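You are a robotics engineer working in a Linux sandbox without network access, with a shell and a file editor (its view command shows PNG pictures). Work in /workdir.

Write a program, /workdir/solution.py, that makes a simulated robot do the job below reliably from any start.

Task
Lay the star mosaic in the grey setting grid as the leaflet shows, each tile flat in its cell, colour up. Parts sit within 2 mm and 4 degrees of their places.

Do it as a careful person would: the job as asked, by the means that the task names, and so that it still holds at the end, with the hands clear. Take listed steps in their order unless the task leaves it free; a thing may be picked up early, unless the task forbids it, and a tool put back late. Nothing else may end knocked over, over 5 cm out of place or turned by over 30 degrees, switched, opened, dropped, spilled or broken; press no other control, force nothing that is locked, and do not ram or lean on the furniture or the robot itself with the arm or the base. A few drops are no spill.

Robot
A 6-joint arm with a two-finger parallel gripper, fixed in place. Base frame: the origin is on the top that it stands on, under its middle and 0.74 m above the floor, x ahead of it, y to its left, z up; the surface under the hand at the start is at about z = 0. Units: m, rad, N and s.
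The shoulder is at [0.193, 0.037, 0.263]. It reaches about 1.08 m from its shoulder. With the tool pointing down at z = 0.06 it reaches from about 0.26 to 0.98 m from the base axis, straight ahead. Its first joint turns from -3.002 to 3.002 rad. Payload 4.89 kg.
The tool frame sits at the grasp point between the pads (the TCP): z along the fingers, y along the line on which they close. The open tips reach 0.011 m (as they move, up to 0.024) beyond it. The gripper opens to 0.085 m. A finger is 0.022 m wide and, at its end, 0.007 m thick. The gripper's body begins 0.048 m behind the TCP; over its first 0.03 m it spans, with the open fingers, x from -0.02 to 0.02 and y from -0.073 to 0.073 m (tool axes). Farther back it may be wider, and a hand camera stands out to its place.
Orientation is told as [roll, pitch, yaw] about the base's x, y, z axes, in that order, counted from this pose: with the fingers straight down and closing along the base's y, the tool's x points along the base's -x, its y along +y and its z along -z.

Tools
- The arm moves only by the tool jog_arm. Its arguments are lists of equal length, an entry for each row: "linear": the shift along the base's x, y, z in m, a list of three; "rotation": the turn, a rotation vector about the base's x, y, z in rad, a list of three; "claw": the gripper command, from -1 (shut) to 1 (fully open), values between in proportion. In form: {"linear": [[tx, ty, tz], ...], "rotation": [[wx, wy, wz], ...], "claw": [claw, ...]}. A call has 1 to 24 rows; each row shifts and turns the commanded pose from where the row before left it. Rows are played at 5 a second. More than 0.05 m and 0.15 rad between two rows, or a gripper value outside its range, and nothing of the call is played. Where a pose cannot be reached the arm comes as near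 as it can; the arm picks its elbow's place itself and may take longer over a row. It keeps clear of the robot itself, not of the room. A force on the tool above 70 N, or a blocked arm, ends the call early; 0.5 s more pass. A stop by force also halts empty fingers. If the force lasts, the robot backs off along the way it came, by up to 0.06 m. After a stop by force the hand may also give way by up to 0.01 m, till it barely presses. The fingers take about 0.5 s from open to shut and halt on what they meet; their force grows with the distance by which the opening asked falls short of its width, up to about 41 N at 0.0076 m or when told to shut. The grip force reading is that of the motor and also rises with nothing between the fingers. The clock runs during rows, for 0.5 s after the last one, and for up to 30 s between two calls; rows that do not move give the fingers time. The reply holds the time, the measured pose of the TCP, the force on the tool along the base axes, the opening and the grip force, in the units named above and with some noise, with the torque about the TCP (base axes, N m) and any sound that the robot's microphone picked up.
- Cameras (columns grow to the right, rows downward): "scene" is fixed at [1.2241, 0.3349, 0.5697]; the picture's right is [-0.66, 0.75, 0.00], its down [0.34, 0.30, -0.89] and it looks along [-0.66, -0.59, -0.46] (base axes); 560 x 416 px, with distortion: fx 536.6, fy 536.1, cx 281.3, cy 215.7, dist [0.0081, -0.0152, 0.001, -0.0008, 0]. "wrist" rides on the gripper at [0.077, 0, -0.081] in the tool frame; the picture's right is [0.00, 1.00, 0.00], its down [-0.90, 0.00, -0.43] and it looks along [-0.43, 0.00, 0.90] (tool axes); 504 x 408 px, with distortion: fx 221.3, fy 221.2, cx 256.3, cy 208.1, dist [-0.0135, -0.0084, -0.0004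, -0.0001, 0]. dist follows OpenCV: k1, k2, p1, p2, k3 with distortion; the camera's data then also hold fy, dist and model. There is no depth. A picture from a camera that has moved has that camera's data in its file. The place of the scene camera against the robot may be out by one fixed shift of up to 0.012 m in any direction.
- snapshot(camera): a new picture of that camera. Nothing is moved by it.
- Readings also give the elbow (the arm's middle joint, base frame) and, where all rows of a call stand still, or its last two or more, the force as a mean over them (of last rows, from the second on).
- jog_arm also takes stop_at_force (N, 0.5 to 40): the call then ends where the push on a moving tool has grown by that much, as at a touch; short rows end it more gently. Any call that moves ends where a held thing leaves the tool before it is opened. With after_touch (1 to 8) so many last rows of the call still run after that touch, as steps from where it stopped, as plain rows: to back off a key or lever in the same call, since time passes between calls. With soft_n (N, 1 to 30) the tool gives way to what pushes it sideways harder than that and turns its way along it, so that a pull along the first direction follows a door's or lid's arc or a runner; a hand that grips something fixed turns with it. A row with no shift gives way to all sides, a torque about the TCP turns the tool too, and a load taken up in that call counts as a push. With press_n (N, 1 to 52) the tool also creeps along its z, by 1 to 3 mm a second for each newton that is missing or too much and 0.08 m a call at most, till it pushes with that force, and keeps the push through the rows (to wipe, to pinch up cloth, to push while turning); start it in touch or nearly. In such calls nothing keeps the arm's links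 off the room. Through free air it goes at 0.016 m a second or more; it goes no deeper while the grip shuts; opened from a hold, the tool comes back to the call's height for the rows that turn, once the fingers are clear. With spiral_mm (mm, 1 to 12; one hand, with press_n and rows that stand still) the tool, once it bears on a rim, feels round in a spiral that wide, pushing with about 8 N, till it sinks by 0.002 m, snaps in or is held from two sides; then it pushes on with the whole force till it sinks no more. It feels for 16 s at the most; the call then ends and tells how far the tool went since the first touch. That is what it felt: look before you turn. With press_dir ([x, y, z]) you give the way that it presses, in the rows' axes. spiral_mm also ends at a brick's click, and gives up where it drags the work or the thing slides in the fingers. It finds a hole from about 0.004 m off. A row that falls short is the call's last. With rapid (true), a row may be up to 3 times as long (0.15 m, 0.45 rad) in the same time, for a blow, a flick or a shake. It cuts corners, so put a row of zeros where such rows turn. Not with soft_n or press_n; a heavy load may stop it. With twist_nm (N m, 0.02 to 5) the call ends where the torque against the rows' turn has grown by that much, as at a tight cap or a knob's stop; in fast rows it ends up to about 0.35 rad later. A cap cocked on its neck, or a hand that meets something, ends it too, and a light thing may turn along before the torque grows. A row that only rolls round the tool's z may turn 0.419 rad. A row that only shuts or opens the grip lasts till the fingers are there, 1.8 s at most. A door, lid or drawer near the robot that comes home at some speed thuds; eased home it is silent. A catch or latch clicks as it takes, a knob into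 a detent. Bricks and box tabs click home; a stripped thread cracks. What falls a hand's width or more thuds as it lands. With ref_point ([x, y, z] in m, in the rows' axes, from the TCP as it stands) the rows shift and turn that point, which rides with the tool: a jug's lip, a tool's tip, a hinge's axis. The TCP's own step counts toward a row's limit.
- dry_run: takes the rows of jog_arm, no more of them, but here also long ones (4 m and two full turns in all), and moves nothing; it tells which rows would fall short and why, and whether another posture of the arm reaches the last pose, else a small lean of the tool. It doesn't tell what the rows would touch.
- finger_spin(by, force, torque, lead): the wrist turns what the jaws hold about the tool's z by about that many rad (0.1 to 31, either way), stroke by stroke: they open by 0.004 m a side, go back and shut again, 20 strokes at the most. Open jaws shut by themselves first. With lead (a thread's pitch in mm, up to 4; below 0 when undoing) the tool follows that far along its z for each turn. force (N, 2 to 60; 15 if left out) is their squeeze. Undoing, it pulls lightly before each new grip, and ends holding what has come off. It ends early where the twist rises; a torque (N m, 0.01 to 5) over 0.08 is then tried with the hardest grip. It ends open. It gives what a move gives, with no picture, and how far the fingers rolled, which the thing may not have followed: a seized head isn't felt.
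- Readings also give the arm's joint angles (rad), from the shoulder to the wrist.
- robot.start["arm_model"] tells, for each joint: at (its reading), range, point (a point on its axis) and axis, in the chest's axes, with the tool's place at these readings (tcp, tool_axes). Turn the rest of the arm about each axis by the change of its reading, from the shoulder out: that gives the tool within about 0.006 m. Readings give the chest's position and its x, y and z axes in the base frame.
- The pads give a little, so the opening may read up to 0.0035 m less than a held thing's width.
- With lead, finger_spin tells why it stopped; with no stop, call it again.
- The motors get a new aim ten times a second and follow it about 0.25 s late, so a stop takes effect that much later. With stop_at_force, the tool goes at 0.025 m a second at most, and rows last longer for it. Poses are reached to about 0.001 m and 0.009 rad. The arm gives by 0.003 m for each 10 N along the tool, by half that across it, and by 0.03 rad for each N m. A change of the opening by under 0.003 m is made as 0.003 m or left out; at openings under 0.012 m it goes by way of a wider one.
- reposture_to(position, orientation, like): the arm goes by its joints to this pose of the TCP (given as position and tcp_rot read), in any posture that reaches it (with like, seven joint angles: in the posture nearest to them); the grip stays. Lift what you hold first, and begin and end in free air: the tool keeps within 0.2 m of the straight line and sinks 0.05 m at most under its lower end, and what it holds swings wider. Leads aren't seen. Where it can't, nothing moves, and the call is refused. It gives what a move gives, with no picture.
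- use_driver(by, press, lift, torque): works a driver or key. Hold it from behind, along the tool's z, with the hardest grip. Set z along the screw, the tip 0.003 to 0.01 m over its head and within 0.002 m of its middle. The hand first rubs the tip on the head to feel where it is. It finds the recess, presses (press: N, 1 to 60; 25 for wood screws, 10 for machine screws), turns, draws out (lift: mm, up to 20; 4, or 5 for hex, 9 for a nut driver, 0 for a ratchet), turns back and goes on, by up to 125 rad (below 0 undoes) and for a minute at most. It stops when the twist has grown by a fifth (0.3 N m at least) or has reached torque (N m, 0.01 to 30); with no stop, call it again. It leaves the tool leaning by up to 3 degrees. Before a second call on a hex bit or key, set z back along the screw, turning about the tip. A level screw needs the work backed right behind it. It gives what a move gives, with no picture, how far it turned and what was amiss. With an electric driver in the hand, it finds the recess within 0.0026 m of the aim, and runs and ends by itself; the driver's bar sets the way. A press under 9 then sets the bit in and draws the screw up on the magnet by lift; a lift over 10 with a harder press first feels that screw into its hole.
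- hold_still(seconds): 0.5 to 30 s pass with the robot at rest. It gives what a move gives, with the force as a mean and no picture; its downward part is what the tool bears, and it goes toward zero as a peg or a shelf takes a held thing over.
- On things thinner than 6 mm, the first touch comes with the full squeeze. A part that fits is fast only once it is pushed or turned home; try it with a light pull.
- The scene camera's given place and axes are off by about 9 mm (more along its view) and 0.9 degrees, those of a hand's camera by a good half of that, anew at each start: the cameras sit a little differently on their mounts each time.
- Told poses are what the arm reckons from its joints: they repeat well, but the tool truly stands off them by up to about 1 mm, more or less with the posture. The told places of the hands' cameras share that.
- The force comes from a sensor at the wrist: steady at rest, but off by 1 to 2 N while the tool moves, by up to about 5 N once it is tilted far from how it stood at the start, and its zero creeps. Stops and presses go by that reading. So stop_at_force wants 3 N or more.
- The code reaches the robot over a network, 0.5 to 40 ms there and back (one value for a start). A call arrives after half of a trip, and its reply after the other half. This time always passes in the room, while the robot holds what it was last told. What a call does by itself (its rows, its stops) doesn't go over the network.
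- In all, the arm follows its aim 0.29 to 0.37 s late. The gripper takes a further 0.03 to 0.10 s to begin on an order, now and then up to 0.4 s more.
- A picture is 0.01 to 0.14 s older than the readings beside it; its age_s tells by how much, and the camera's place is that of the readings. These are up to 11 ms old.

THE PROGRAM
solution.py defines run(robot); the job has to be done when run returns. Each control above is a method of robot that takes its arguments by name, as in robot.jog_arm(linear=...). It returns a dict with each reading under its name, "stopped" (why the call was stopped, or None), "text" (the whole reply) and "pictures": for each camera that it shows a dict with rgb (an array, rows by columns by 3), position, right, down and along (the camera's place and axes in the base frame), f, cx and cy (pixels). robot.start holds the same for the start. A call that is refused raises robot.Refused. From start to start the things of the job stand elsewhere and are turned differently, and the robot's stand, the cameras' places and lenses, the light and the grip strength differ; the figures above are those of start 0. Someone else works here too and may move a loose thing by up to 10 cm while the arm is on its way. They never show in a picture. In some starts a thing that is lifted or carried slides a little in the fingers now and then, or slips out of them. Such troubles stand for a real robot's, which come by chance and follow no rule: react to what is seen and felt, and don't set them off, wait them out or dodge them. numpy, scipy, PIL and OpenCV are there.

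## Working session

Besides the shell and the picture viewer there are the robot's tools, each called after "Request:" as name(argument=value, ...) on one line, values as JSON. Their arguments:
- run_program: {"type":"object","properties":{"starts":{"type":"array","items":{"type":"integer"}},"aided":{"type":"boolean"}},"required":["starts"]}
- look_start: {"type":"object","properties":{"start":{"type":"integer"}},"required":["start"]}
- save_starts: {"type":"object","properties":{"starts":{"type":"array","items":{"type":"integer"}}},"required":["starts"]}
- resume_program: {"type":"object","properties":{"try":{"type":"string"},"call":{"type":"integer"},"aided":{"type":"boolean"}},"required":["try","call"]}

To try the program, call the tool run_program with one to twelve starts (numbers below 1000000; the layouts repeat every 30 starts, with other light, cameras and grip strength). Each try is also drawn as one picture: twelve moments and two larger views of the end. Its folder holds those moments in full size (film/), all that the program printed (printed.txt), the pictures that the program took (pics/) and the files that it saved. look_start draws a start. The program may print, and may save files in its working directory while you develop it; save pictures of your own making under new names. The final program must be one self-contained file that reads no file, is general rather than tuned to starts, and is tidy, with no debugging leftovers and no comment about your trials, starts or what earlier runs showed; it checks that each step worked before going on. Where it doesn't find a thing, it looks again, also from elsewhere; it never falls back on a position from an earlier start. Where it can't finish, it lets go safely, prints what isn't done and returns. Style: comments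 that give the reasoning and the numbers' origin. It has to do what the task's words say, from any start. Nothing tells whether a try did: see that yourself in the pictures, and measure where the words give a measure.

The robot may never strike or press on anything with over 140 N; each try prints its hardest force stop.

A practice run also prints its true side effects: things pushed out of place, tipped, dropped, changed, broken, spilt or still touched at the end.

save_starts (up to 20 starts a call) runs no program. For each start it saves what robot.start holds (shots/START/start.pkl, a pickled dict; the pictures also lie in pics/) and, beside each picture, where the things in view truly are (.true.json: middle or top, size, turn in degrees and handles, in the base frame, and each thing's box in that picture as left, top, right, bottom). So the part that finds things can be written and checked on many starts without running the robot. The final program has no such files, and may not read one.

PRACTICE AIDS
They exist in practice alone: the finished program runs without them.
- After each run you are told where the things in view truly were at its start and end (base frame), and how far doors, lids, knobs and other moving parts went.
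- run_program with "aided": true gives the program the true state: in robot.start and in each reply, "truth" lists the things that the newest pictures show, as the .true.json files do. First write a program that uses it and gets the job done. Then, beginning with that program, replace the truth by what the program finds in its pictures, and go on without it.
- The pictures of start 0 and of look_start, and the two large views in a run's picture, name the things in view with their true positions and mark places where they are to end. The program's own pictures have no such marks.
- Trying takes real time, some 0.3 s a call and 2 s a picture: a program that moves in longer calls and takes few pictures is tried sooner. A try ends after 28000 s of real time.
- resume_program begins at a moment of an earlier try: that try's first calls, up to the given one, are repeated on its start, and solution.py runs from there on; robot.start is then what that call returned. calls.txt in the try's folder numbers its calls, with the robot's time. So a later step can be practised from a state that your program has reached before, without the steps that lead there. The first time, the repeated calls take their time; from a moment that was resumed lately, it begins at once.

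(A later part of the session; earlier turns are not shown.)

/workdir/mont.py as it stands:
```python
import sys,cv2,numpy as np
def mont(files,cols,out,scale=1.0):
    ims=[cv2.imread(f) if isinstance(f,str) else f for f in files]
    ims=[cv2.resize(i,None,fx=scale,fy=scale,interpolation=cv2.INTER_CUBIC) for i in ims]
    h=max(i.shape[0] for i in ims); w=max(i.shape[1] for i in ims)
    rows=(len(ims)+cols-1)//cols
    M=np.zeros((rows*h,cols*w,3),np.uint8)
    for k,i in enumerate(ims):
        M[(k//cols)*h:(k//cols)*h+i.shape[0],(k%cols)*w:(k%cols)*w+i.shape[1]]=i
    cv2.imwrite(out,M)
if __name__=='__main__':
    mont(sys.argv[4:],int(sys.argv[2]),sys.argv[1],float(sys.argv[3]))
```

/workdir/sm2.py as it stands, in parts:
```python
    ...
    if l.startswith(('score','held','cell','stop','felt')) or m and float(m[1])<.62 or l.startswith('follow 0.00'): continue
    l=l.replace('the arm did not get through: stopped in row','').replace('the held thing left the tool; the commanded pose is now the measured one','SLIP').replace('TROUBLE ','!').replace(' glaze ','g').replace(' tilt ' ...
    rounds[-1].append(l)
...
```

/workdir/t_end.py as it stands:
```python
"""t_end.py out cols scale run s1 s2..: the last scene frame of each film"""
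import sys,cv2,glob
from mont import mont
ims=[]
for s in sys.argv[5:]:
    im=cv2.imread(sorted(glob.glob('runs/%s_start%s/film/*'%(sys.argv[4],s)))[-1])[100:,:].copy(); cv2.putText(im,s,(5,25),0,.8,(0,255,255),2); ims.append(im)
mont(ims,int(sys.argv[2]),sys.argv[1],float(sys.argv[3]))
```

Request:
run_program(starts=[181,182,187,189,192,196,197,199,202,204,206,209])

```text
start 181: the program ran to its end; ended at 867 s after 575 calls; force stops 0; side effects: none; picture: runs/024_start181/film.png
truly, at the start (base frame, m): mosaic setting grid middle [0.511, -0.14, 0.014], turned -92.0 degrees; diamond tile middle [0.698, -0.341, 0.017], turned -1.0 degrees; diamond tile middle [0.758, -0.38, 0.017], turned 177.0 degrees; diamond tile middle [0.822, -0.275, 0.017], turned -179.0 degrees; diamond tile middle [0.928, -0.361, 0.016], turned 115.0 degrees; diamond tile middle [0.915, -0.205, 0.017], turned -100.0 degrees; diamond tile middle [0.703, -0.25, 0.017], turned 114.0 degrees; diamond tile middle [0.822, -0.38, 0.017], turned -179.0 degrees; diamond tile middle [0.939, -0.283, 0.015], turned 91.0 degrees; triangle tile middle [0.727, -0.187, 0.017], turned 99.0 degrees; triangle tile middle [0.825, -0.143, 0.017], turned 84.0 degrees; triangle tile middle [0.931, -0.115, 0.008], turned 138.0 degrees; triangle tile middle [0.712, -0.104, 0.01], turned -16.0 degrees; square tile middle [0.243, -0.395, 0.017], turned 132.0 degrees; square tile middle [0.177, -0.175, 0.017], turned 177.0 degrees; square tile middle [0.245, -0.127, 0.016], turned 76.0 degrees
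truly, at the end (base frame, m): mosaic setting grid middle [0.511, -0.14, 0.014], turned -92.0 degrees; diamond tile middle [0.527, -0.18, 0.032], turned 20.0 degrees; diamond tile middle [0.496, -0.1, 0.032], turned -159.0 degrees; diamond tile middle [0.472, -0.155, 0.032], turned 111.0 degrees; diamond tile middle [0.551, -0.125, 0.032], turned 110.0 degrees; diamond tile middle [0.55, -0.157, 0.032], turned -114.0 degrees; diamond tile middle [0.529, -0.101, 0.032], turned 155.0 degrees; diamond tile middle [0.494, -0.178, 0.032], turned 156.0 degrees; diamond tile middle [0.473, -0.122, 0.032], turned 65.0 degrees; triangle tile middle [0.509, -0.202, 0.032], turned -91.0 degrees; triangle tile middle [0.448, -0.138, 0.032], turned 178.0 degrees; triangle tile middle [0.513, -0.077, 0.032], turned 88.0 degrees; triangle tile middle [0.575, -0.142, 0.032], turned -2.0 degrees; square tile middle [0.457, -0.083, 0.032], turned 178.0 degrees; square tile middle [0.565, -0.197, 0.032], turned 178.0 degrees; square tile middle [0.569, -0.086, 0.032], turned 88.0 degrees
The mosaic is laid.

start 182: the program ran to its end; ended at 982 s after 599 calls; force stops 0; side effects: none; picture: runs/024_start182/film.png
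truly, at the start (base frame, m): mosaic setting grid middle [0.373, 0.089, 0.014], turned -48.0 degrees; diamond tile middle [0.269, 0.261, 0.017], turned -43.0 degrees; diamond tile middle [0.298, 0.381, 0.017], turned -48.0 degrees; diamond tile middle [0.179, 0.352, 0.017], turned -44.0 degrees; diamond tile middle [0.247, 0.517, 0.015], turned -64.0 degrees; diamond tile middle [0.109, 0.419, 0.017], turned -15.0 degrees; diamond tile middle [0.224, 0.306, 0.017], turned -48.0 degrees; diamond tile middle [0.253, 0.426, 0.017], turned -44.0 degrees; diamond tile middle [0.169, 0.477, 0.017], turned -160.0 degrees; triangle tile middle [0.151, 0.137, 0.008], turned 39.0 degrees; triangle tile middle [0.114, 0.283, 0.017], turned 152.0 degrees; triangle tile middle [0.068, 0.214, 0.008], turned 53.0 degrees; triangle tile middle [0.034, 0.354, 0.017], turned -154.0 degrees; square tile middle [0.612, -0.222, 0.017], turned -43.0 degrees; square tile middle [0.565, -0.175, 0.017], turned -48.0 degrees; square tile middle [0.517, -0.128, 0.017], turned -44.0 degrees
truly, at the end (base frame, m): mosaic setting grid middle [0.373, 0.089, 0.014], turned -48.0 degrees; diamond tile middle [0.412, 0.071, 0.032], turned -116.0 degrees; diamond tile middle [0.355, 0.052, 0.032], turned -26.0 degrees; diamond tile middle [0.392, 0.128, 0.032], turned -26.0 degrees; diamond tile middle [0.334, 0.108, 0.032], turned -116.0 degrees; diamond tile middle [0.359, 0.13, 0.032], turned 20.0 degrees; diamond tile middle [0.333, 0.075, 0.032], turned -71.0 degrees; diamond tile middle [0.414, 0.103, 0.032], turned -71.0 degrees; diamond tile middle [0.387, 0.05, 0.032], turned -161.0 degrees; triangle tile middle [0.327, 0.047, 0.032], turned -138.0 degrees; triangle tile middle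 [0.331, 0.136, 0.032], turned 132.0 degrees; triangle tile middle [0.415, 0.043, 0.032], turned -48.0 degrees; triangle tile middle [0.42, 0.131, 0.032], turned 42.0 degrees; square tile middle [0.452, 0.084, 0.032], turned -49.0 degrees; square tile middle [0.377, 0.168, 0.032], turned -48.0 degrees; square tile middle [0.369, 0.011, 0.032], turned -48.0 degrees
The mosaic is laid.

start 187: the program ran to its end; ended at 847 s after 562 calls; force stops 0; side effects: none; picture: runs/024_start187/film.png
truly, at the start (base frame, m): mosaic setting grid middle [0.486, -0.344, 0.014], turned 180.0 degrees; diamond tile middle [0.69, -0.389, 0.017], turned 90.0 degrees; diamond tile middle [0.758, -0.48, 0.017], turned 177.0 degrees; diamond tile middle [0.862, -0.282, 0.017], turned 70.0 degrees; diamond tile middle [0.886, -0.48, 0.017], turned 179.0 degrees; diamond tile middle [0.694, -0.48, 0.017], turned -178.0 degrees; diamond tile middle [0.72, -0.338, 0.017], turned -88.0 degrees; diamond tile middle [0.822, -0.48, 0.017], turned -179.0 degrees; diamond tile middle [0.741, -0.189, 0.008], turned -121.0 degrees; triangle tile middle [0.865, -0.198, 0.008], turned -60.0 degrees; triangle tile middle [0.81, -0.386, 0.017], turned 166.0 degrees; triangle tile middle [0.912, -0.356, 0.017], turned -12.0 degrees; triangle tile middle [0.945, -0.261, 0.011], turned -145.0 degrees; square tile middle [0.055, -0.308, 0.013], turned 41.0 degrees; square tile middle [0.122, -0.317, 0.017], turned -3.0 degrees; square tile middle [0.241, -0.254, 0.017], turned -7.0 degrees
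truly, at the end (base frame, m): mosaic setting grid middle [0.486, -0.344, 0.014], turned 180.0 degrees; diamond tile middle [0.525, -0.329, 0.032], turned 112.0 degrees; diamond tile middle [0.47, -0.305, 0.032], turned -158.0 degrees; diamond tile middle [0.502, -0.384, 0.032], turned 21.0 degrees; diamond tile middle [0.447, -0.36, 0.032], turned 112.0 degrees; diamond tile middle [0.47, -0.383, 0.032], turned 157.0 degrees; diamond tile middle [0.447, -0.327, 0.032], turned -113.0 degrees; diamond tile middle [0.525, -0.361, 0.032], turned 67.0 degrees; diamond tile middle [0.503, -0.305, 0.032], turned 157.0 degrees; triangle tile middle [0.486, -0.407, 0.032], turned -91.0 degrees; triangle tile middle [0.486, -0.281, 0.032], turned 89.0 degrees; triangle tile middle [0.549, -0.345, 0.032], turned 0.0 degrees; triangle tile middle [0.423, -0.344, 0.032], turned 179.0 degrees; square tile middle [0.431, -0.288, 0.032], turned -1.0 degrees; square tile middle [0.542, -0.289, 0.032], turned 89.0 degrees; square tile middle [0.541, -0.4, 0.032], turned 0.0 degrees
The mosaic is laid.

start 189: the program ran to its end; ended at 982 s after 588 calls; force stops 0; side effects: none; picture: runs/024_start189/film.png
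truly, at the start (base frame, m): mosaic setting grid middle [0.358, 0.081, 0.014], turned -46.0 degrees; diamond tile middle [0.269, 0.261, 0.017], turned -43.0 degrees; diamond tile middle [0.32, 0.401, 0.017], turned 133.0 degrees; diamond tile middle [0.179, 0.351, 0.017], turned -44.0 degrees; diamond tile middle [0.214, 0.516, 0.017], turned 72.0 degrees; diamond tile middle [0.344, 0.335, 0.017], turned -43.0 degrees; diamond tile middle [0.224, 0.306, 0.017], turned -48.0 degrees; diamond tile middle [0.253, 0.426, 0.017], turned -44.0 degrees; diamond tile middle [0.135, 0.418, 0.017], turned -93.0 degrees; triangle tile middle [0.118, 0.192, 0.014], turned -52.0 degrees; triangle tile middle [0.093, 0.254, 0.017], turned 105.0 degrees; triangle tile middle [0.031, 0.368, 0.012], turned 121.0 degrees; square tile middle [0.62, -0.118, 0.017], turned 98.0 degrees; square tile middle [0.6, -0.195, 0.017], turned 123.0 degrees; square tile middle [0.425, -0.135, 0.013], turned -179.0 degrees; square tile middle [0.511, -0.1, 0.017], turned 147.0 degrees
truly, at the end (base frame, m): mosaic setting grid middle [0.358, 0.081, 0.014], turned -46.0 degrees; diamond tile middle [0.319, 0.099, 0.032], turned 67.0 degrees; diamond tile middle [0.341, 0.042, 0.032], turned 157.0 degrees; diamond tile middle [0.397, 0.064, 0.032], turned -114.0 degrees; diamond tile middle [0.375, 0.12, 0.032], turned -24.0 degrees; diamond tile middle [0.319, 0.066, 0.032], turned -69.0 degrees; diamond tile middle [0.373, 0.042, 0.032], turned 21.0 degrees; diamond tile middle [0.398, 0.097, 0.032], turned -69.0 degrees; diamond tile middle [0.343, 0.121, 0.032], turned -159.0 degrees; triangle tile middle [0.313, 0.038, 0.032], turned -136.0 degrees; triangle tile middle [0.401,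 0.035, 0.032], turned -46.0 degrees; triangle tile middle [0.315, 0.127, 0.032], turned 134.0 degrees; triangle tile middle [0.403, 0.124, 0.032], turned 44.0 degrees; square tile middle [0.437, 0.079, 0.032], turned 134.0 degrees; square tile middle [0.28, 0.083, 0.032], turned 134.0 degrees; square tile middle [0.361, 0.16, 0.032], turned -136.0 degrees
The mosaic is laid.

start 192: the program ran to its end; ended at 899 s after 561 calls; force stops 0; side effects: none; picture: runs/024_start192/film.png
truly, at the start (base frame, m): mosaic setting grid middle [0.385, 0.083, 0.014], turned -48.0 degrees; diamond tile middle [0.167, 0.242, 0.017], turned 139.0 degrees; diamond tile middle [0.298, 0.38, 0.017], turned -48.0 degrees; diamond tile middle [0.179, 0.374, 0.017], turned 131.0 degrees; diamond tile middle [0.218, 0.496, 0.017], turned 138.0 degrees; diamond tile middle [0.36, 0.346, 0.017], turned 41.0 degrees; diamond tile middle [0.224, 0.306, 0.017], turned -48.0 degrees; diamond tile middle [0.253, 0.426, 0.017], turned -44.0 degrees; diamond tile middle [0.105, 0.447, 0.014], turned 12.0 degrees; triangle tile middle [0.294, 0.278, 0.017], turned 126.0 degrees; triangle tile middle [0.104, 0.283, 0.017], turned -44.0 degrees; triangle tile middle [0.049, 0.388, 0.008], turned 151.0 degrees; square tile middle [0.577, -0.164, 0.017], turned 85.0 degrees; square tile middle [0.694, -0.2, 0.015], turned 138.0 degrees; square tile middle [0.517, -0.128, 0.017], turned -44.0 degrees; square tile middle [0.447, -0.154, 0.013], turned 101.0 degrees
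truly, at the end (base frame, m): mosaic setting grid middle [0.385, 0.083, 0.014], turned -48.0 degrees; diamond tile middle [0.367, 0.045, 0.032], turned 155.0 degrees; diamond tile middle [0.403, 0.122, 0.032], turned -25.0 degrees; diamond tile middle [0.424, 0.066, 0.032], turned 65.0 degrees; diamond tile middle [0.346, 0.102, 0.032], turned 65.0 degrees; diamond tile middle [0.371, 0.124, 0.032], turned 20.0 degrees; diamond tile middle [0.346, 0.069, 0.032], turned 110.0 degrees; diamond tile middle [0.426, 0.098, 0.032], turned -70.0 degrees; diamond tile middle [0.4, 0.043, 0.032], turned 20.0 degrees; triangle tile middle [0.343, 0.13, 0.032], turned 132.0 degrees; triangle tile middle [0.427, 0.037, 0.032], turned -48.0 degrees; triangle tile middle [0.339, 0.041, 0.032], turned -138.0 degrees; triangle tile middle [0.432, 0.126, 0.032], turned 42.0 degrees; square tile middle [0.389, 0.162, 0.032], turned 133.0 degrees; square tile middle [0.307, 0.087, 0.032], turned 132.0 degrees; square tile middle [0.382, 0.004, 0.032], turned -48.0 degrees
The mosaic is laid.

start 196: the program ran to its end; ended at 985 s after 661 calls; force stops 0; side effects: none; picture: runs/024_start196/film.png
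truly, at the start (base frame, m): mosaic setting grid middle [0.455, -0.301, 0.014], turned 177.0 degrees; diamond tile middle [0.639, -0.34, 0.017], turned -109.0 degrees; diamond tile middle [0.708, -0.43, 0.017], turned 177.0 degrees; diamond tile middle [0.772, -0.325, 0.017], turned -179.0 degrees; diamond tile middle [0.895, -0.406, 0.014], turned -81.0 degrees; diamond tile middle [0.644, -0.43, 0.017], turned -178.0 degrees; diamond tile middle [0.887, -0.164, 0.008], turned 38.0 degrees; diamond tile middle [0.773, -0.441, 0.017], turned -173.0 degrees; diamond tile middle [0.88, -0.33, 0.016], turned 131.0 degrees; triangle tile middle [0.649, -0.224, 0.017], turned -178.0 degrees; triangle tile middle [0.661, -0.152, 0.008], turned 17.0 degrees; triangle tile middle [0.764, -0.248, 0.017], turned -54.0 degrees; triangle tile middle [0.794, -0.153, 0.01], turned -13.0 degrees; square tile middle [0.044, -0.256, 0.017], turned -13.0 degrees; square tile middle [0.195, -0.22, 0.017], turned 73.0 degrees; square tile middle [0.264, -0.16, 0.013], turned -77.0 degrees
truly, at the end (base frame, m): mosaic setting grid middle [0.455, -0.301, 0.014], turned 177.0 degrees; diamond tile middle [0.469, -0.342, 0.032], turned -161.0 degrees; diamond tile middle [0.441, -0.261, 0.032], turned -160.0 degrees; diamond tile middle [0.415, -0.316, 0.032], turned 109.0 degrees; diamond tile middle [0.495, -0.287, 0.032], turned -71.0 degrees; diamond tile middle [0.472, -0.263, 0.032], turned 155.0 degrees; diamond tile middle [0.493, -0.319, 0.032], turned 65.0 degrees; diamond tile middle [0.437, -0.34, 0.032], turned 154.0 degrees; diamond tile middle [0.416, -0.283, 0.032], turned -116.0 degrees; triangle tile middle [0.391, -0.298, 0.032], turned 177.0 degrees; triangle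 tile middle [0.518, -0.304, 0.032], turned -4.0 degrees; triangle tile middle [0.452, -0.364, 0.032], turned -92.0 degrees; triangle tile middle [0.457, -0.238, 0.032], turned 87.0 degrees; square tile middle [0.044, -0.256, 0.017], turned -13.0 degrees; square tile middle [0.512, -0.248, 0.032], turned 87.0 degrees; square tile middle [0.508, -0.359, 0.032], turned -93.0 degrees
Stopped, as trying again does not help. Not laid: 1 x red square, 4 x green bar

start 197: the program ran to its end; ended at 1314 s after 869 calls; force stops 0; side effects: none; picture: runs/024_start197/film.png
truly, at the start (base frame, m): mosaic setting grid middle [0.352, 0.051, 0.014], turned -135.0 degrees; diamond tile middle [0.269, 0.261, 0.017], turned -43.0 degrees; diamond tile middle [0.298, 0.38, 0.017], turned -48.0 degrees; diamond tile middle [0.179, 0.351, 0.017], turned -44.0 degrees; diamond tile middle [0.208, 0.471, 0.017], turned -46.0 degrees; diamond tile middle [0.344, 0.335, 0.017], turned -43.0 degrees; diamond tile middle [0.224, 0.306, 0.017], turned -48.0 degrees; diamond tile middle [0.073, 0.284, 0.017], turned 79.0 degrees; diamond tile middle [0.102, 0.447, 0.014], turned -110.0 degrees; triangle tile middle [0.107, 0.196, 0.008], turned -135.0 degrees; triangle tile middle [0.15, 0.238, 0.017], turned -48.0 degrees; triangle tile middle [0.158, 0.134, 0.014], turned -115.0 degrees; triangle tile middle [0.052, 0.391, 0.012], turned -146.0 degrees; square tile middle [0.458, -0.172, 0.008], turned -142.0 degrees; square tile middle [0.564, -0.176, 0.017], turned -48.0 degrees; square tile middle [0.517, -0.128, 0.017], turned -44.0 degrees
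truly, at the end (base frame, m): mosaic setting grid middle [0.352, 0.051, 0.014], turned -135.0 degrees; diamond tile middle [0.336, 0.012, 0.032], turned -22.0 degrees; diamond tile middle [0.313, 0.067, 0.032], turned -112.0 degrees; diamond tile middle [0.392, 0.035, 0.032], turned -112.0 degrees; diamond tile middle [0.368, 0.091, 0.032], turned -22.0 degrees; diamond tile middle [0.314, 0.035, 0.032], turned -67.0 degrees; diamond tile middle [0.392, 0.068, 0.032], turned -67.0 degrees; diamond tile middle [0.336, 0.091, 0.032], turned 23.0 degrees; diamond tile middle [0.368, 0.012, 0.032], turned -157.0 degrees; triangle tile middle [0.396, 0.097, 0.032], turned 45.0 degrees; triangle tile middle [0.308, 0.007, 0.032], turned -135.0 degrees; triangle tile middle [0.308, 0.095, 0.032], turned 135.0 degrees; triangle tile middle [0.397, 0.007, 0.032], turned -45.0 degrees; square tile middle [0.274, 0.051, 0.032], turned -135.0 degrees; square tile middle [0.352, 0.13, 0.032], turned -45.0 degrees; square tile middle [0.353, -0.027, 0.032], turned -45.0 degrees
The mosaic is laid.

start 199: the program ran to its end; ended at 890 s after 610 calls; force stops 0; side effects: none; picture: runs/024_start199/film.png
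truly, at the start (base frame, m): mosaic setting grid middle [0.408, -0.329, 0.014], turned 177.0 degrees; diamond tile middle [0.594, -0.375, 0.017], turned -178.0 degrees; diamond tile middle [0.658, -0.48, 0.017], turned 177.0 degrees; diamond tile middle [0.604, -0.285, 0.017], turned -169.0 degrees; diamond tile middle [0.812, -0.513, 0.017], turned -77.0 degrees; diamond tile middle [0.594, -0.48, 0.017], turned -178.0 degrees; diamond tile middle [0.694, -0.374, 0.017], turned -109.0 degrees; diamond tile middle [0.722, -0.48, 0.017], turned -179.0 degrees; diamond tile middle [0.786, -0.375, 0.017], turned 179.0 degrees; triangle tile middle [0.591, -0.21, 0.011], turned -120.0 degrees; triangle tile middle [0.663, -0.274, 0.017], turned 177.0 degrees; triangle tile middle [0.727, -0.274, 0.017], turned -179.0 degrees; triangle tile middle [0.825, -0.257, 0.017], turned 125.0 degrees; square tile middle [-0.032, -0.308, 0.015], turned 91.0 degrees; square tile middle [0.077, -0.275, 0.017], turned 177.0 degrees; square tile middle [0.143, -0.275, 0.017], turned -179.0 degrees
truly, at the end (base frame, m): mosaic setting grid middle [0.408, -0.329, 0.014], turned 177.0 degrees; diamond tile middle [0.423, -0.369, 0.032], turned -160.0 degrees; diamond tile middle [0.369, -0.343, 0.032], turned 110.0 degrees; diamond tile middle [0.394, -0.289, 0.032], turned -160.0 degrees; diamond tile middle [0.449, -0.315, 0.032], turned -70.0 degrees; diamond tile middle [0.426, -0.29, 0.032], turned 155.0 degrees; diamond tile middle [0.37, -0.311, 0.032], turned -115.0 degrees; diamond tile middle [0.446, -0.347, 0.032], turned -115.0 degrees; diamond tile middle [0.39, -0.367, 0.032], turned 155.0 degrees; triangle tile middle [0.405, -0.391, 0.032], turned -92.0 degrees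; triangle tile middle [0.346, -0.325, 0.032], turned 177.0 degrees; triangle tile middle [0.412, -0.266, 0.032], turned 87.0 degrees; triangle tile middle [0.471, -0.332, 0.032], turned -2.0 degrees; square tile middle [0.461, -0.387, 0.032], turned 177.0 degrees; square tile middle [0.467, -0.276, 0.032], turned 177.0 degrees; square tile middle [0.356, -0.271, 0.032], turned 177.0 degrees
The mosaic is laid.

start 202: the program ran to its end; ended at 832 s after 546 calls; force stops 0; side effects: none; picture: runs/024_start202/film.png
truly, at the start (base frame, m): mosaic setting grid middle [0.499, 0.062, 0.014], turned 139.0 degrees; diamond tile middle [0.34, 0.19, 0.017], turned -43.0 degrees; diamond tile middle [0.369, 0.31, 0.017], turned -48.0 degrees; diamond tile middle [0.194, 0.262, 0.017], turned -140.0 degrees; diamond tile middle [0.301, 0.421, 0.017], turned 152.0 degrees; diamond tile middle [0.414, 0.264, 0.017], turned -43.0 degrees; diamond tile middle [0.183, 0.169, 0.017], turned -54.0 degrees; diamond tile middle [0.324, 0.355, 0.017], turned -44.0 degrees; diamond tile middle [0.194, 0.398, 0.014], turned 14.0 degrees; triangle tile middle [0.136, 0.221, 0.017], turned -125.0 degrees; triangle tile middle [0.051, 0.243, 0.008], turned 30.0 degrees; triangle tile middle [0.209, 0.078, 0.008], turned 70.0 degrees; triangle tile middle [0.141, 0.332, 0.015], turned 80.0 degrees; square tile middle [0.71, -0.239, 0.017], turned -66.0 degrees; square tile middle [0.64, -0.26, 0.017], turned -50.0 degrees; square tile middle [0.578, -0.169, 0.017], turned 29.0 degrees
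truly, at the end (base frame, m): mosaic setting grid middle [0.499, 0.062, 0.014], turned 139.0 degrees; diamond tile middle [0.512, 0.103, 0.032], turned -18.0 degrees; diamond tile middle [0.459, 0.076, 0.032], turned -108.0 degrees; diamond tile middle [0.486, 0.022, 0.032], turned 162.0 degrees; diamond tile middle [0.539, 0.049, 0.032], turned 72.0 degrees; diamond tile middle [0.518, 0.024, 0.032], turned -153.0 degrees; diamond tile middle [0.48, 0.1, 0.032], turned 27.0 degrees; diamond tile middle [0.537, 0.082, 0.032], turned -64.0 degrees; diamond tile middle [0.461, 0.043, 0.032], turned -63.0 degrees; triangle tile middle [0.458, 0.015, 0.032], turned -131.0 degrees; triangle tile middle [0.547, 0.021, 0.032], turned -41.0 degrees; triangle tile middle [0.452, 0.103, 0.032], turned 139.0 degrees; triangle tile middle [0.54, 0.109, 0.032], turned 49.0 degrees; square tile middle [0.577, 0.068, 0.032], turned -41.0 degrees; square tile middle [0.505, -0.016, 0.032], turned -40.0 degrees; square tile middle [0.42, 0.057, 0.032], turned 49.0 degrees
The mosaic is laid.

start 204: the program ran to its end; ended at 858 s after 559 calls; force stops 0; side effects: none; picture: runs/024_start204/film.png
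truly, at the start (base frame, m): mosaic setting grid middle [0.538, 0.045, 0.014], turned -133.0 degrees; diamond tile middle [0.685, 0.155, 0.017], turned -133.0 degrees; diamond tile middle [0.879, 0.118, 0.014], turned -10.0 degrees; diamond tile middle [0.643, 0.357, 0.008], turned 117.0 degrees; diamond tile middle [0.919, 0.243, 0.017], turned 2.0 degrees; diamond tile middle [0.759, 0.081, 0.017], turned -133.0 degrees; diamond tile middle [0.73, 0.2, 0.017], turned -138.0 degrees; diamond tile middle [0.831, 0.202, 0.017], turned -129.0 degrees; diamond tile middle [0.798, 0.394, 0.008], turned 48.0 degrees; triangle tile middle [0.617, 0.23, 0.017], turned -133.0 degrees; triangle tile middle [0.56, 0.274, 0.008], turned 54.0 degrees; triangle tile middle [0.771, 0.257, 0.017], turned 171.0 degrees; triangle tile middle [0.732, 0.345, 0.017], turned -10.0 degrees; square tile middle [0.323, -0.37, 0.015], turned 28.0 degrees; square tile middle [0.217, -0.196, 0.017], turned 147.0 degrees; square tile middle [0.257, -0.072, 0.017], turned -15.0 degrees
truly, at the end (base frame, m): mosaic setting grid middle [0.538, 0.045, 0.014], turned -133.0 degrees; diamond tile middle [0.498, 0.06, 0.032], turned -111.0 degrees; diamond tile middle [0.553, 0.084, 0.032], turned -21.0 degrees; diamond tile middle [0.578, 0.03, 0.032], turned 69.0 degrees; diamond tile middle [0.523, 0.005, 0.032], turned -21.0 degrees; diamond tile middle [0.555, 0.006, 0.032], turned -156.0 degrees; diamond tile middle [0.499, 0.028, 0.032], turned 114.0 degrees; diamond tile middle [0.52, 0.084, 0.032], turned -156.0 degrees; diamond tile middle [0.576, 0.063, 0.032], turned -66.0 degrees; triangle tile middle [0.495, -0.001, 0.032], turned -133.0 degrees; triangle tile middle [0.581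, 0.09, 0.032], turned 47.0 degrees; triangle tile middle [0.491, 0.087, 0.032], turned 136.0 degrees; triangle tile middle [0.584, 0.002, 0.032], turned -43.0 degrees; square tile middle [0.459, 0.043, 0.032], turned 47.0 degrees; square tile middle [0.535, 0.123, 0.032], turned 137.0 degrees; square tile middle [0.616, 0.047, 0.032], turned 47.0 degrees
The mosaic is laid.

start 206: the program ran to its end; ended at 1011 s after 605 calls; force stops 0; side effects: none; picture: runs/024_start206/film.png
truly, at the start (base frame, m): mosaic setting grid middle [0.328, -0.102, 0.014], turned -83.0 degrees; diamond tile middle [0.375, 0.094, 0.017], turned -88.0 degrees; diamond tile middle [0.451, 0.344, 0.008], turned -95.0 degrees; diamond tile middle [0.375, 0.222, 0.017], turned -89.0 degrees; diamond tile middle [0.48, 0.286, 0.017], turned -91.0 degrees; diamond tile middle [0.492, 0.16, 0.017], turned 102.0 degrees; diamond tile middle [0.375, 0.158, 0.017], turned -93.0 degrees; diamond tile middle [0.215, 0.212, 0.014], turned -64.0 degrees; diamond tile middle [0.368, 0.312, 0.017], turned -160.0 degrees; triangle tile middle [0.29, 0.088, 0.017], turned 133.0 degrees; triangle tile middle [0.286, 0.219, 0.017], turned 5.0 degrees; triangle tile middle [0.219, 0.317, 0.015], turned 111.0 degrees; square tile middle [0.274, -0.5, 0.017], turned -88.0 degrees; square tile middle [0.274, -0.433, 0.017], turned -93.0 degrees; square tile middle [0.381, -0.497, 0.017], turned -30.0 degrees; square tile middle [0.205, -0.367, 0.013], turned -108.0 degrees
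truly, at the end (base frame, m): mosaic setting grid middle [0.328, -0.102, 0.014], turned -83.0 degrees; diamond tile middle [0.291, -0.123, 0.032], turned -60.0 degrees; diamond tile middle [0.365, -0.081, 0.032], turned 120.0 degrees; diamond tile middle [0.307, -0.065, 0.032], turned -150.0 degrees; diamond tile middle [0.349, -0.139, 0.032], turned -150.0 degrees; diamond tile middle [0.369, -0.113, 0.032], turned 74.0 degrees; diamond tile middle [0.316, -0.143, 0.032], turned 164.0 degrees; diamond tile middle [0.287, -0.091, 0.032], turned -105.0 degrees; diamond tile middle [0.339, -0.061, 0.032], turned 164.0 degrees; triangle tile middle [0.39, -0.094, 0.032], turned 7.0 degrees; triangle tile middle [0.32, -0.04, 0.032], turned 97.0 degrees; triangle tile middle [0.336, -0.165, 0.032], turned -83.0 degrees; triangle tile middle [0.266, -0.111, 0.032], turned -173.0 degrees; square tile middle [0.279, -0.165, 0.032], turned -83.0 degrees; square tile middle [0.389, -0.15, 0.032], turned -83.0 degrees; square tile middle [0.376, -0.04, 0.032], turned 7.0 degrees
The mosaic is laid.

start 209: the program ran to its end; ended at 1116 s after 676 calls; force stops 0; side effects: none; picture: runs/024_start209/film.png
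truly, at the start (base frame, m): mosaic setting grid middle [0.4, -0.098, 0.014], turned 46.0 degrees; diamond tile middle [0.544, 0.014, 0.017], turned -133.0 degrees; diamond tile middle [0.679, -0.01, 0.017], turned 86.0 degrees; diamond tile middle [0.634, 0.104, 0.017], turned -134.0 degrees; diamond tile middle [0.83, 0.077, 0.008], turned 34.0 degrees; diamond tile middle [0.618, -0.061, 0.017], turned -133.0 degrees; diamond tile middle [0.582, 0.07, 0.017], turned 69.0 degrees; diamond tile middle [0.751, 0.021, 0.017], turned -125.0 degrees; diamond tile middle [0.66, 0.207, 0.017], turned 96.0 degrees; triangle tile middle [0.474, 0.11, 0.017], turned 0.0 degrees; triangle tile middle [0.499, 0.217, 0.008], turned -58.0 degrees; triangle tile middle [0.555, 0.195, 0.017], turned -26.0 degrees; triangle tile middle [0.573, 0.291, 0.008], turned -107.0 degrees; square tile middle [0.06, -0.329, 0.017], turned -133.0 degrees; square tile middle [0.107, -0.282, 0.017], turned -138.0 degrees; square tile middle [0.154, -0.234, 0.017], turned -134.0 degrees
truly, at the end (base frame, m): mosaic setting grid middle [0.4, -0.098, 0.014], turned 46.0 degrees; diamond tile middle [0.385, -0.137, 0.032], turned 158.0 degrees; diamond tile middle [0.44, -0.114, 0.032], turned 68.0 degrees; diamond tile middle [0.416, -0.059, 0.032], turned 158.0 degrees; diamond tile middle [0.36, -0.082, 0.032], turned -112.0 degrees; diamond tile middle [0.383, -0.059, 0.032], turned -156.0 degrees; diamond tile middle [0.417, -0.137, 0.032], turned 23.0 degrees; diamond tile middle [0.36, -0.115, 0.032], turned 113.0 degrees; diamond tile middle [0.439, -0.082, 0.032], turned 113.0 degrees; triangle tile middle [0.444, -0.053, 0.032], turned 46.0 degrees; triangle tile middle [0.445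, -0.143, 0.032], turned -44.0 degrees; triangle tile middle [0.356, -0.142, 0.032], turned -134.0 degrees; triangle tile middle [0.356, -0.053, 0.032], turned 136.0 degrees; square tile middle [0.401, -0.177, 0.032], turned 136.0 degrees; square tile middle [0.322, -0.099, 0.032], turned 136.0 degrees; square tile middle [0.479, -0.097, 0.032], turned -135.0 degrees
The mosaic is laid.
```

```bash
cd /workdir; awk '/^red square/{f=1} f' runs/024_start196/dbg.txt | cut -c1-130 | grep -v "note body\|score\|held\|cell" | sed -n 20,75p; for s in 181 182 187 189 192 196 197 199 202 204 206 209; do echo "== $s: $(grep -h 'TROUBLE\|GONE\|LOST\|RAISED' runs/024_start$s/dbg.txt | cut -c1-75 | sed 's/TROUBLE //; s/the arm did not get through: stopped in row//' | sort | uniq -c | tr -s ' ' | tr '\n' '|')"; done
```

```text
red square at [ 0.044 -0.257  0.025] t=624 f2 1.00
   try 1.00 0.93 1 tilt 0 low 7.8
   follow 0.93 2 tilt 0
TROUBLE a red square cannot be reached
red square at [ 0.258 -0.228  0.027] t=639 f0 0.67
   try 1.00 0.97 1 tilt 0 low 8.2
  felt 1.2 top 25.3 fit 0.95
  grip up 1 cost 0.00 0.0429 34.6 [ 0.3 -0.4 -0. ] tilt 0
  stop True [ 0.38 -0.42 10.22] -4.4
  SEAT -0.1 
red square at [ 0.26  -0.165  0.025] t=669 f0 0.57
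   try 1.00 0.95 1 tilt 11 low 1.4
   follow 0.92 2 tilt 12
  grip  1 cost 1.38 0.0433 34.5 [-0.3  0.4 -0.4] tilt 10
  park [ 0.581 -0.102  0.016] True 0.4 tilt 23 face 0 
red square at [ 0.581 -0.102  0.016] t=723 f0 1.00
   try 1.00 0.98 1 tilt 0 low -0.4
  felt 0.6 top 16.2 fit 0.96
  grip up 1 cost 0.00 0.0433 28.7 [-0.2 -0.  -0.3] tilt 0
  stop True [ 0.44  0.21 10.09] -1.7
  SEAT -0.1 
red square at [ 0.044 -0.257  0.025] t=749 f3 1.00
   try 1.00 0.97 1 tilt 0 low 9.3
   follow 0.95 2 tilt 0
TROUBLE a red square cannot be reached
red square at [ 0.044 -0.257  0.025] t=761 f4 1.00
   try 1.00 0.93 1 tilt 0 low 9.0
   follow 0.90 2 tilt 0
TROUBLE a red square cannot be reached
red square at [ 0.044 -0.257  0.025] t=774 f5 1.00
   try 1.00 0.92 1 tilt 0 low 8.0
   follow 0.92 2 tilt 0
TROUBLE a red square cannot be reached
red square at [ 0.044 -0.257  0.025] t=786 f6 1.00
   try 1.00 0.93 1 tilt 0 low 8.5
   follow 0.87 2 tilt 0
TROUBLE a red square cannot be reached
red square at [ 0.044 -0.257  0.025] t=798 f7 1.00
   try 1.00 0.94 1 tilt 0 low 7.9
   follow 0.93 2 tilt 0
TROUBLE a red square cannot be reached
red square at [ 0.044 -0.257  0.024] t=810 f8 1.00
   try 1.00 0.95 1 tilt 0 low 8.9
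   follow 0.92 2 tilt 0
TROUBLE a red square cannot be reached
red square at [ 0.044 -0.257  0.025] t=822 f9 1.00
   try 1.00 0.91 1 tilt 0 low 7.9
   follow 0.93 2 tilt 0
TROUBLE a red square cannot be reached
red square at [ 0.044 -0.257  0.025] t=835 f10 1.00
   try 1.00 0.96 1 tilt 0 low 8.5
   follow 0.92 2 tilt 0
TROUBLE a red square cannot be reached
red square at [ 0.044 -0.257  0.024] t=846 f11 1.00
   try 1.00 0.90 1 tilt 0 low 8.0
   follow 0.89 2 tilt 0
== 181: 
== 182: 
== 187:  1 5: the held thing left |
== 189:  1 nothing is to be felt where a face should be|
== 192: 
== 196:  23 a red square cannot be reached| 1 nothing is to be felt where a face should be|
== 197:  1 GONE| 1 12: the arm was blocked| 1 5: the held thing left | 1 7: the held thing left | 1 nothing is to be felt where a face should be|
== 199:  1 5: the held thing left | 1 6: the held thing left | 1 7: the held thing left | 1 the fingers did not close on the sides of the red square|
== 202:  1 6: the held thing left |
== 204:  1 5: the held thing left | 1 6: the held thing left |
== 206: 
== 209:  1 6: the held thing left | 1 7: the held thing left | 4 a finger met something beside the green bar|
```

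```bash
cd /workdir; export OMP_NUM_THREADS=1; ls runs/024_start196/film; timeout 100 python t_end.py v/a.png 4 0.85 024 181 182 187 189 192 196 197 199 202 204 206 209
```

```text
00_0s.png
01_35s.png
02_73s.png
03_115s.png
04_162s.png
05_230s.png
06_322s.png
07_447s.png
08_617s.png
09_725s.png
10_852s.png
11_985s.png
```

View /workdir/v/a.png

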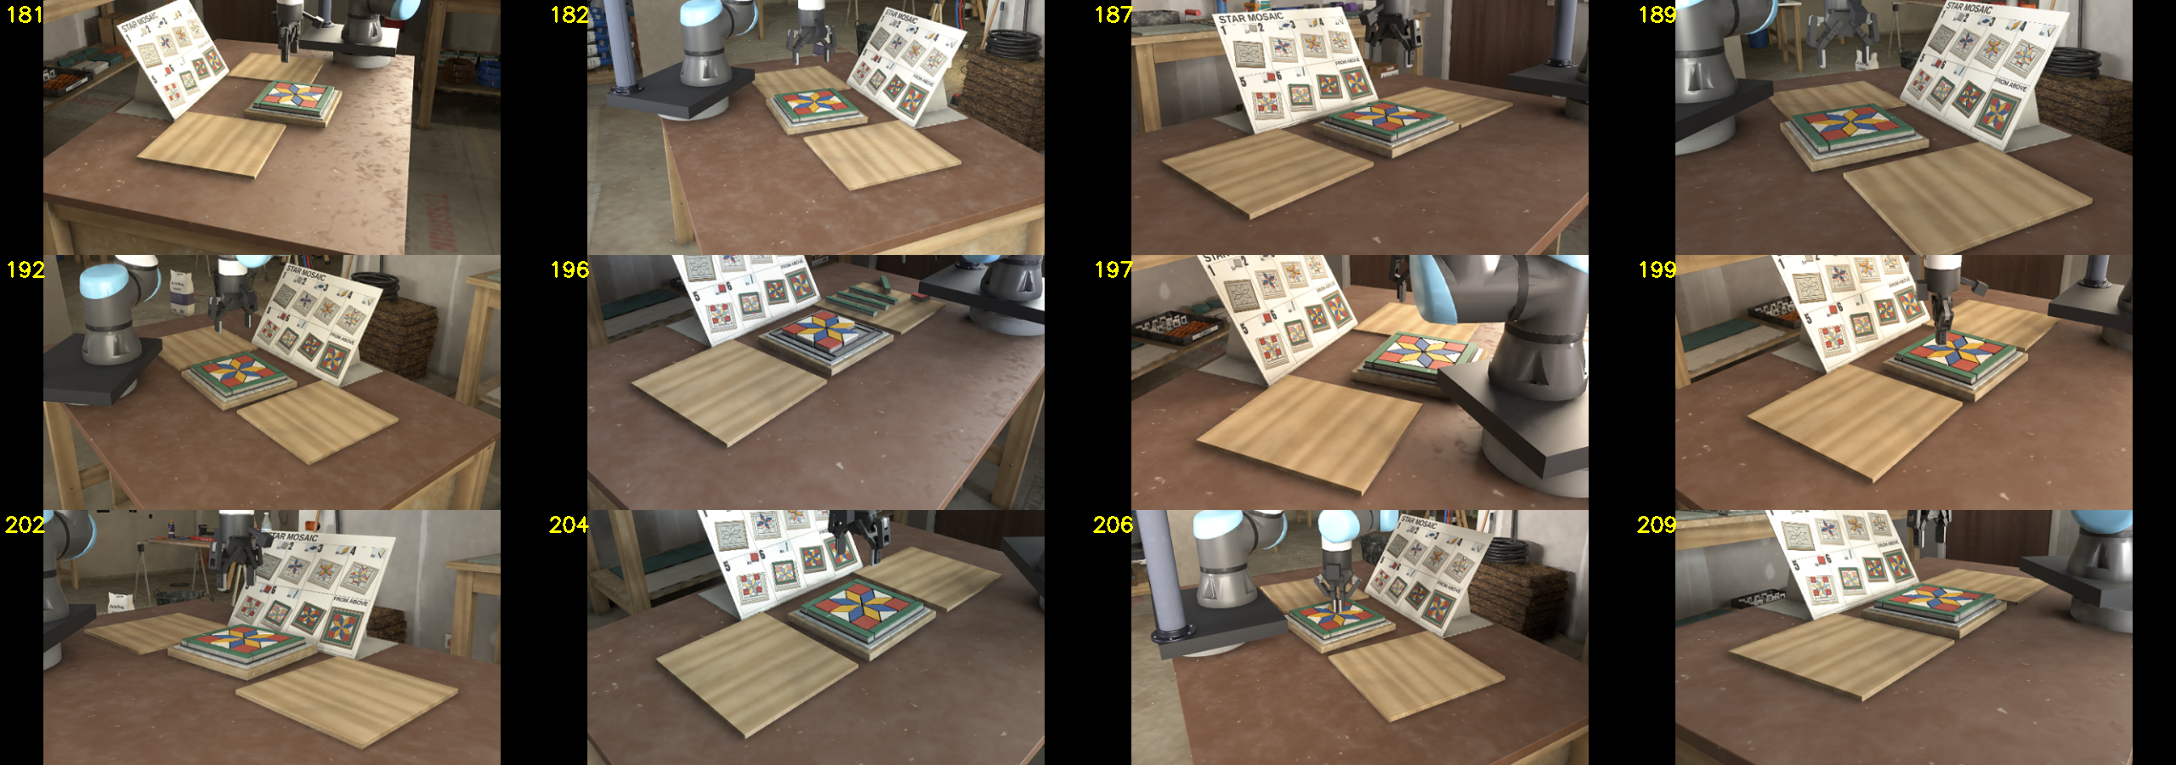

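```bash
cd /workdir; cat t_new3.py; cat t_grasp.py; cat parts/20_kinematics.py; grep -h -A4 "red square at \[ 0.04" runs/02[0-3]_start136/dbg.txt | head; ls shots | wc -l
```

```text
import sys,grab,lib,hook,numpy as np,cv2,time,collections,pickle,os
from lib import *
lib.dbg=print
def state(tag,T):
    f='/workdir/cal/st_%s_%d.pkl'%(tag,T)
    if not os.path.exists(f):
        m,old,views=hook.upto(tag,T); s=old.scene
        pickle.dump(dict(grid=(s.grid.R,s.grid.p),boards=s.boards,laid=[(m.KINDS.index(k),i) for k,i in s.laid],tiles=[(m.KINDS.index(t.kind),t.pose.R,t.pose.p,t.trust) for t in s.tiles],reading=old.arm.reading),open(f,'wb'))
    d=pickle.load(open(f,'rb')); job=grab.scene(tag); s=job.scene; arm=job.arm
    s.grid=Pose(*d['grid']); s.boards=d['boards']; s.laid=[(KINDS[k],i) for k,i in d['laid']]; s.tiles=[Tile(KINDS[k],Pose(R,p),t) for k,R,p,t in d['tiles']]
    c=grab.cal(tag); s.surveys=list(grab.views(tag,range(c['calls'])).values())[-2:]
    arm.note(d['reading']); arm.aim=arm.pose
    arm.in_reach=lambda *a:True
    def mv(path,opening=None,step=0): arm.aim=arm.pose=path[-1]; arm.joints=arm.kinematics.solve(arm.aim,arm.posture)[0]
    arm.move=mv
    def cp(p):
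        arm.posture=p; b=arm.joints[0]; mv([Pose(turn_z(b-p*np.pi/2)@TOOL_DOWN,at_height(arm.kinematics.shoulder,.2)+.4*turn_z(b)[:,0])]); return True
    arm.change_posture=cp
    return job
class Done(Exception): pass
def trial(job,tile):
    s,arm=job.scene,job.arm
    print(tile.kind.name,np.round(tile.pose.p,4),np.round(tile.pose.R[:,2],2))
    t=time.process_time(); g=job.stand_over(tile); print('  grasp',g and (g.upright,round(float(g.cost),2),round(np.degrees((tile.pose@g.tool).tilt))),'%.1fs'%(time.process_time()-t))
    if g: return None
    got=[]; tr=arm.travel
    def travel(target,posture,opening=None,then=()):
        ok=tr(target,posture,opening,then)
        if ok and len(then)==3: got.append(then[2].p-then[1].p); print('  drag',np.round(1000*got[0]),'tilt %.0f'%np.degrees(target.tilt),'posture',posture); raise Done
        return ok
    arm.travel=travel; t=time.process_time()
    try: job.drag(tile)
    except Trouble as e: print(' ',e)
    except Done: pass
    arm.travel=tr; print('  %.1fs'%(time.process_time()-t))
    return got[0] if got else None
if __name__=='__main__':
    job=state(sys.argv[1],int(sys.argv[2])); P=np.array([float(x) for x in sys.argv[3:5]])
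    tile=min(job.scene.tiles,key=lambda t:np.linalg.norm(t.pose.p[:2]-P))
    if len(sys.argv)>5: tile.pose.p[:2]=[float(x) for x in sys.argv[5:7]]
    for _ in range(4):
        d=trial(job,tile)
        if d is None: break
        tile.pose=tile.pose.shifted(d)
import grab,lib,time,numpy as np
from lib import *
lib.dbg=lambda *a:None
def feasible(job,tile,n=3):
    arm=job.arm; t=time.time(); clutter=job.scene.clutter([]); out=[]; tot=0
    for grasp,posture in job.plans(tile):
        tot+=1; tool=tile.pose@grasp.tool
        fingers=tool(tip_points(grasp.width,grasp.opening)); rest=tool(np.vstack(hand_boxes(grasp.opening)[2:]+[HAND_BULK]))
        if clearance(np.vstack([fingers,rest]),clutter)<0 or rest[:,2].min()<.014: continue
        o=arm.outline(grasp.opening)
        if any(arm.clear_joints(p,posture,o) is None for p in(tool,tool.shifted(-STAND_OFF*tool.R[:,2]))): continue
        out.append((grasp,posture,tool))
    print(' ',len(out),'of',tot,'%.1fs'%(time.time()-t))
    for g,p,tool in out[:n]:
        print('    cost %.2f post %d w %.0f tilt %.0f rel %.0f roll %.0f give %.1f low %.1f merit %.2f'%(g.cost,p,1000*g.width,np.degrees(tool.tilt),np.degrees(np.arccos(-g.held.R[2,2])),np.degrees(np.arcsin((g.tool.R[:,2]@g.held.R[1]))),1000*g.give,1000*tool(tip_points(g.width,g.opening))[:,2].min(),resting_turn(tile.kind,g.held,g.width)[1]))
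if __name__=='__main__':
  k=KINDS[2]
  for tag,s,P in(('017_start47',(437,440),(.158,.134,.014)),('017_start47',(295,307),(.106,.196,.01)),('017_start51',(320,323),(.931,-.537,.012)),('017_start51',(263,274),(.945,-.427,.01))):
    job=grab.scene(tag); V=grab.views(tag,s); views=[V[i] for i in s]
    tile=Tile(k,flat_pose(np.array(P)+.008*UP,0),.5); job.scene.tiles=[tile]
    lib.dbg=lambda *a:print(*a,end=';')
    print(job.scene.measure(tile,views),np.round(tile.pose.p,3),np.round(tile.pose.R[:,2],2)); feasible(job,tile)
  for k in KINDS:
    for name,R in(('down',turn([np.pi,0,0])),('side',turn([-np.pi/2 if k is KINDS[2] else np.pi/2,0,0]))):
        p=Pose(turn_z(.4)@R,[.6,.1,0]); p=p.shifted(-p(k.solid)[:,2].min()*UP); print(k.name,name,end=''); feasible(job,Tile(k,p,1),1)


# ---------------------------------------------------------------- kinematics
OUTWARD, INWARD = 1, -1     # the hand stands beyond the wrist, or is folded in before it


class Kinematics:
    """The arm's joints in closed form, with the link lengths taken from its own model."""

    def __init__(self, start):
        model = start["arm_model"]
        axes = np.array(model["axis"], float)
        self.used = np.flatnonzero(np.linalg.norm(axes, axis=1) > 0.5)
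        self.count = len(axes)
        points, axes = np.array(model["point"])[self.used], axes[self.used]
        self.low, self.high = np.array(model["range"])[self.used].T
        self.shoulder = points[0] + start["chest position"]
        self.upper, self.fore = (np.linalg.norm(np.cross(points[k + 1] - points[k], axes[1]))
                                 for k in (1, 2))
        self.aside = (points[4] - points[0]) @ axes[1]
        self.wrist = abs((points[5] - points[4]) @ axes[4])
        self.hand = (model["tcp"] - points[4]) @ axes[5]

    def solve(self, pose, posture):
        """Joint angles (elbow up) and the places of the elbow and of the three wrist joints,
        or None where the links cannot meet."""
        x, z = pose.R[:, 0], pose.R[:, 2]
        last = pose.p - self.hand * z
        dx, dy, _ = last - self.shoulder
        radius = np.hypot(dx, dy)
        if radius <= self.aside:
            return None
        swing = np.arctan2(dy, dx) - np.arcsin(self.aside / radius)
        ahead = np.array([np.cos(swing), np.sin(swing), 0.0])
        side = np.array([-ahead[1], ahead[0], 0.0])
        axis = posture * unit(np.cross(side, z))
        middle = last + self.wrist * axis
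        first = middle - self.aside * side
        out, up = (first - self.shoulder) @ ahead, first[2] - self.shoulder[2]
        cosine = (out ** 2 + up ** 2 - self.upper ** 2 - self.fore ** 2) / (
            2 * self.upper * self.fore)
        if abs(cosine) >= 1:
            return None
        bend = np.arccos(cosine)
        lift = np.arctan2(out, up) - np.arctan2(self.fore * np.sin(bend),
                                                self.upper + self.fore * cosine)
        centre = (self.low[3] + self.high[3]) / 2
        pitch = centre + wrap(lift + bend - np.arctan2(axis[2], -axis @ ahead) - centre)
        roll = np.arctan2(np.cross(axis, x) @ z, axis @ x)
        joints = np.array([swing, lift, bend, pitch, posture * angle_of(side @ z), roll])
        elbow = self.shoulder + self.upper * (np.sin(lift) * ahead + np.cos(lift) * UP)
        return joints, np.array([elbow, first, middle, last])

    def pose_at(self, joints):
        swing, lift, bend, pitch, fold, roll = joints
        ahead = np.array([np.cos(swing), np.sin(swing), 0.0])
        side = np.array([-ahead[1], ahead[0], 0.0])
        first = self.shoulder + sum(length * (np.sin(angle) * ahead + np.cos(angle) * UP)
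                                    for length, angle in ((self.upper, lift),
                                                          (self.fore, lift + bend)))
        axis = -np.cos(lift + bend - pitch) * ahead + np.sin(lift + bend - pitch) * UP
        z = np.cos(fold) * side + np.sin(fold) * np.cross(axis, side)
        x = np.cos(roll) * axis + np.sin(roll) * np.cross(z, axis)
        return Pose(np.column_stack([x, np.cross(z, x), z]),
                    first + self.aside * side - self.wrist * axis + self.hand * z)

    def allows(self, joints):
        """Inside the ranges with a margin. The elbow stays 0.15 rad from straight, and short
        of 2.75 rad, just past which the wrist meets the shoulder. The upper arm leans back
        by 0.22 rad at the most, as the robot keeps it off the pole behind."""
        return (np.all(joints > self.low + 0.08) and np.all(joints < self.high - 0.08)
                and joints[1] > -0.22 and 0.15 < joints[2] < 2.75
                and 0.45 < abs(joints[4]) < np.pi - 0.45 and abs(joints[5]) < 2.9)

    def as_read(self, joints):
        reading = np.zeros(self.count)
        reading[self.used] = joints
        return reading.tolist()
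red square at [ 0.043 -0.256  0.021] t=864 f0 0.82
   try 0.0 1.00 0.90 1 tilt 0 low 7.4
   follow 0.89 2 tilt 0
TROUBLE a red square cannot be reached
red square at [ 0.044 -0.256  0.024] t=878 f1 1.00
   try 0.0 1.00 0.89 1 tilt 0 low 7.1
   follow 0.88 2 tilt 0
TROUBLE a red square cannot be reached
red square at [ 0.258 -0.226  0.026] t=912 f0 0.79
--
30
```

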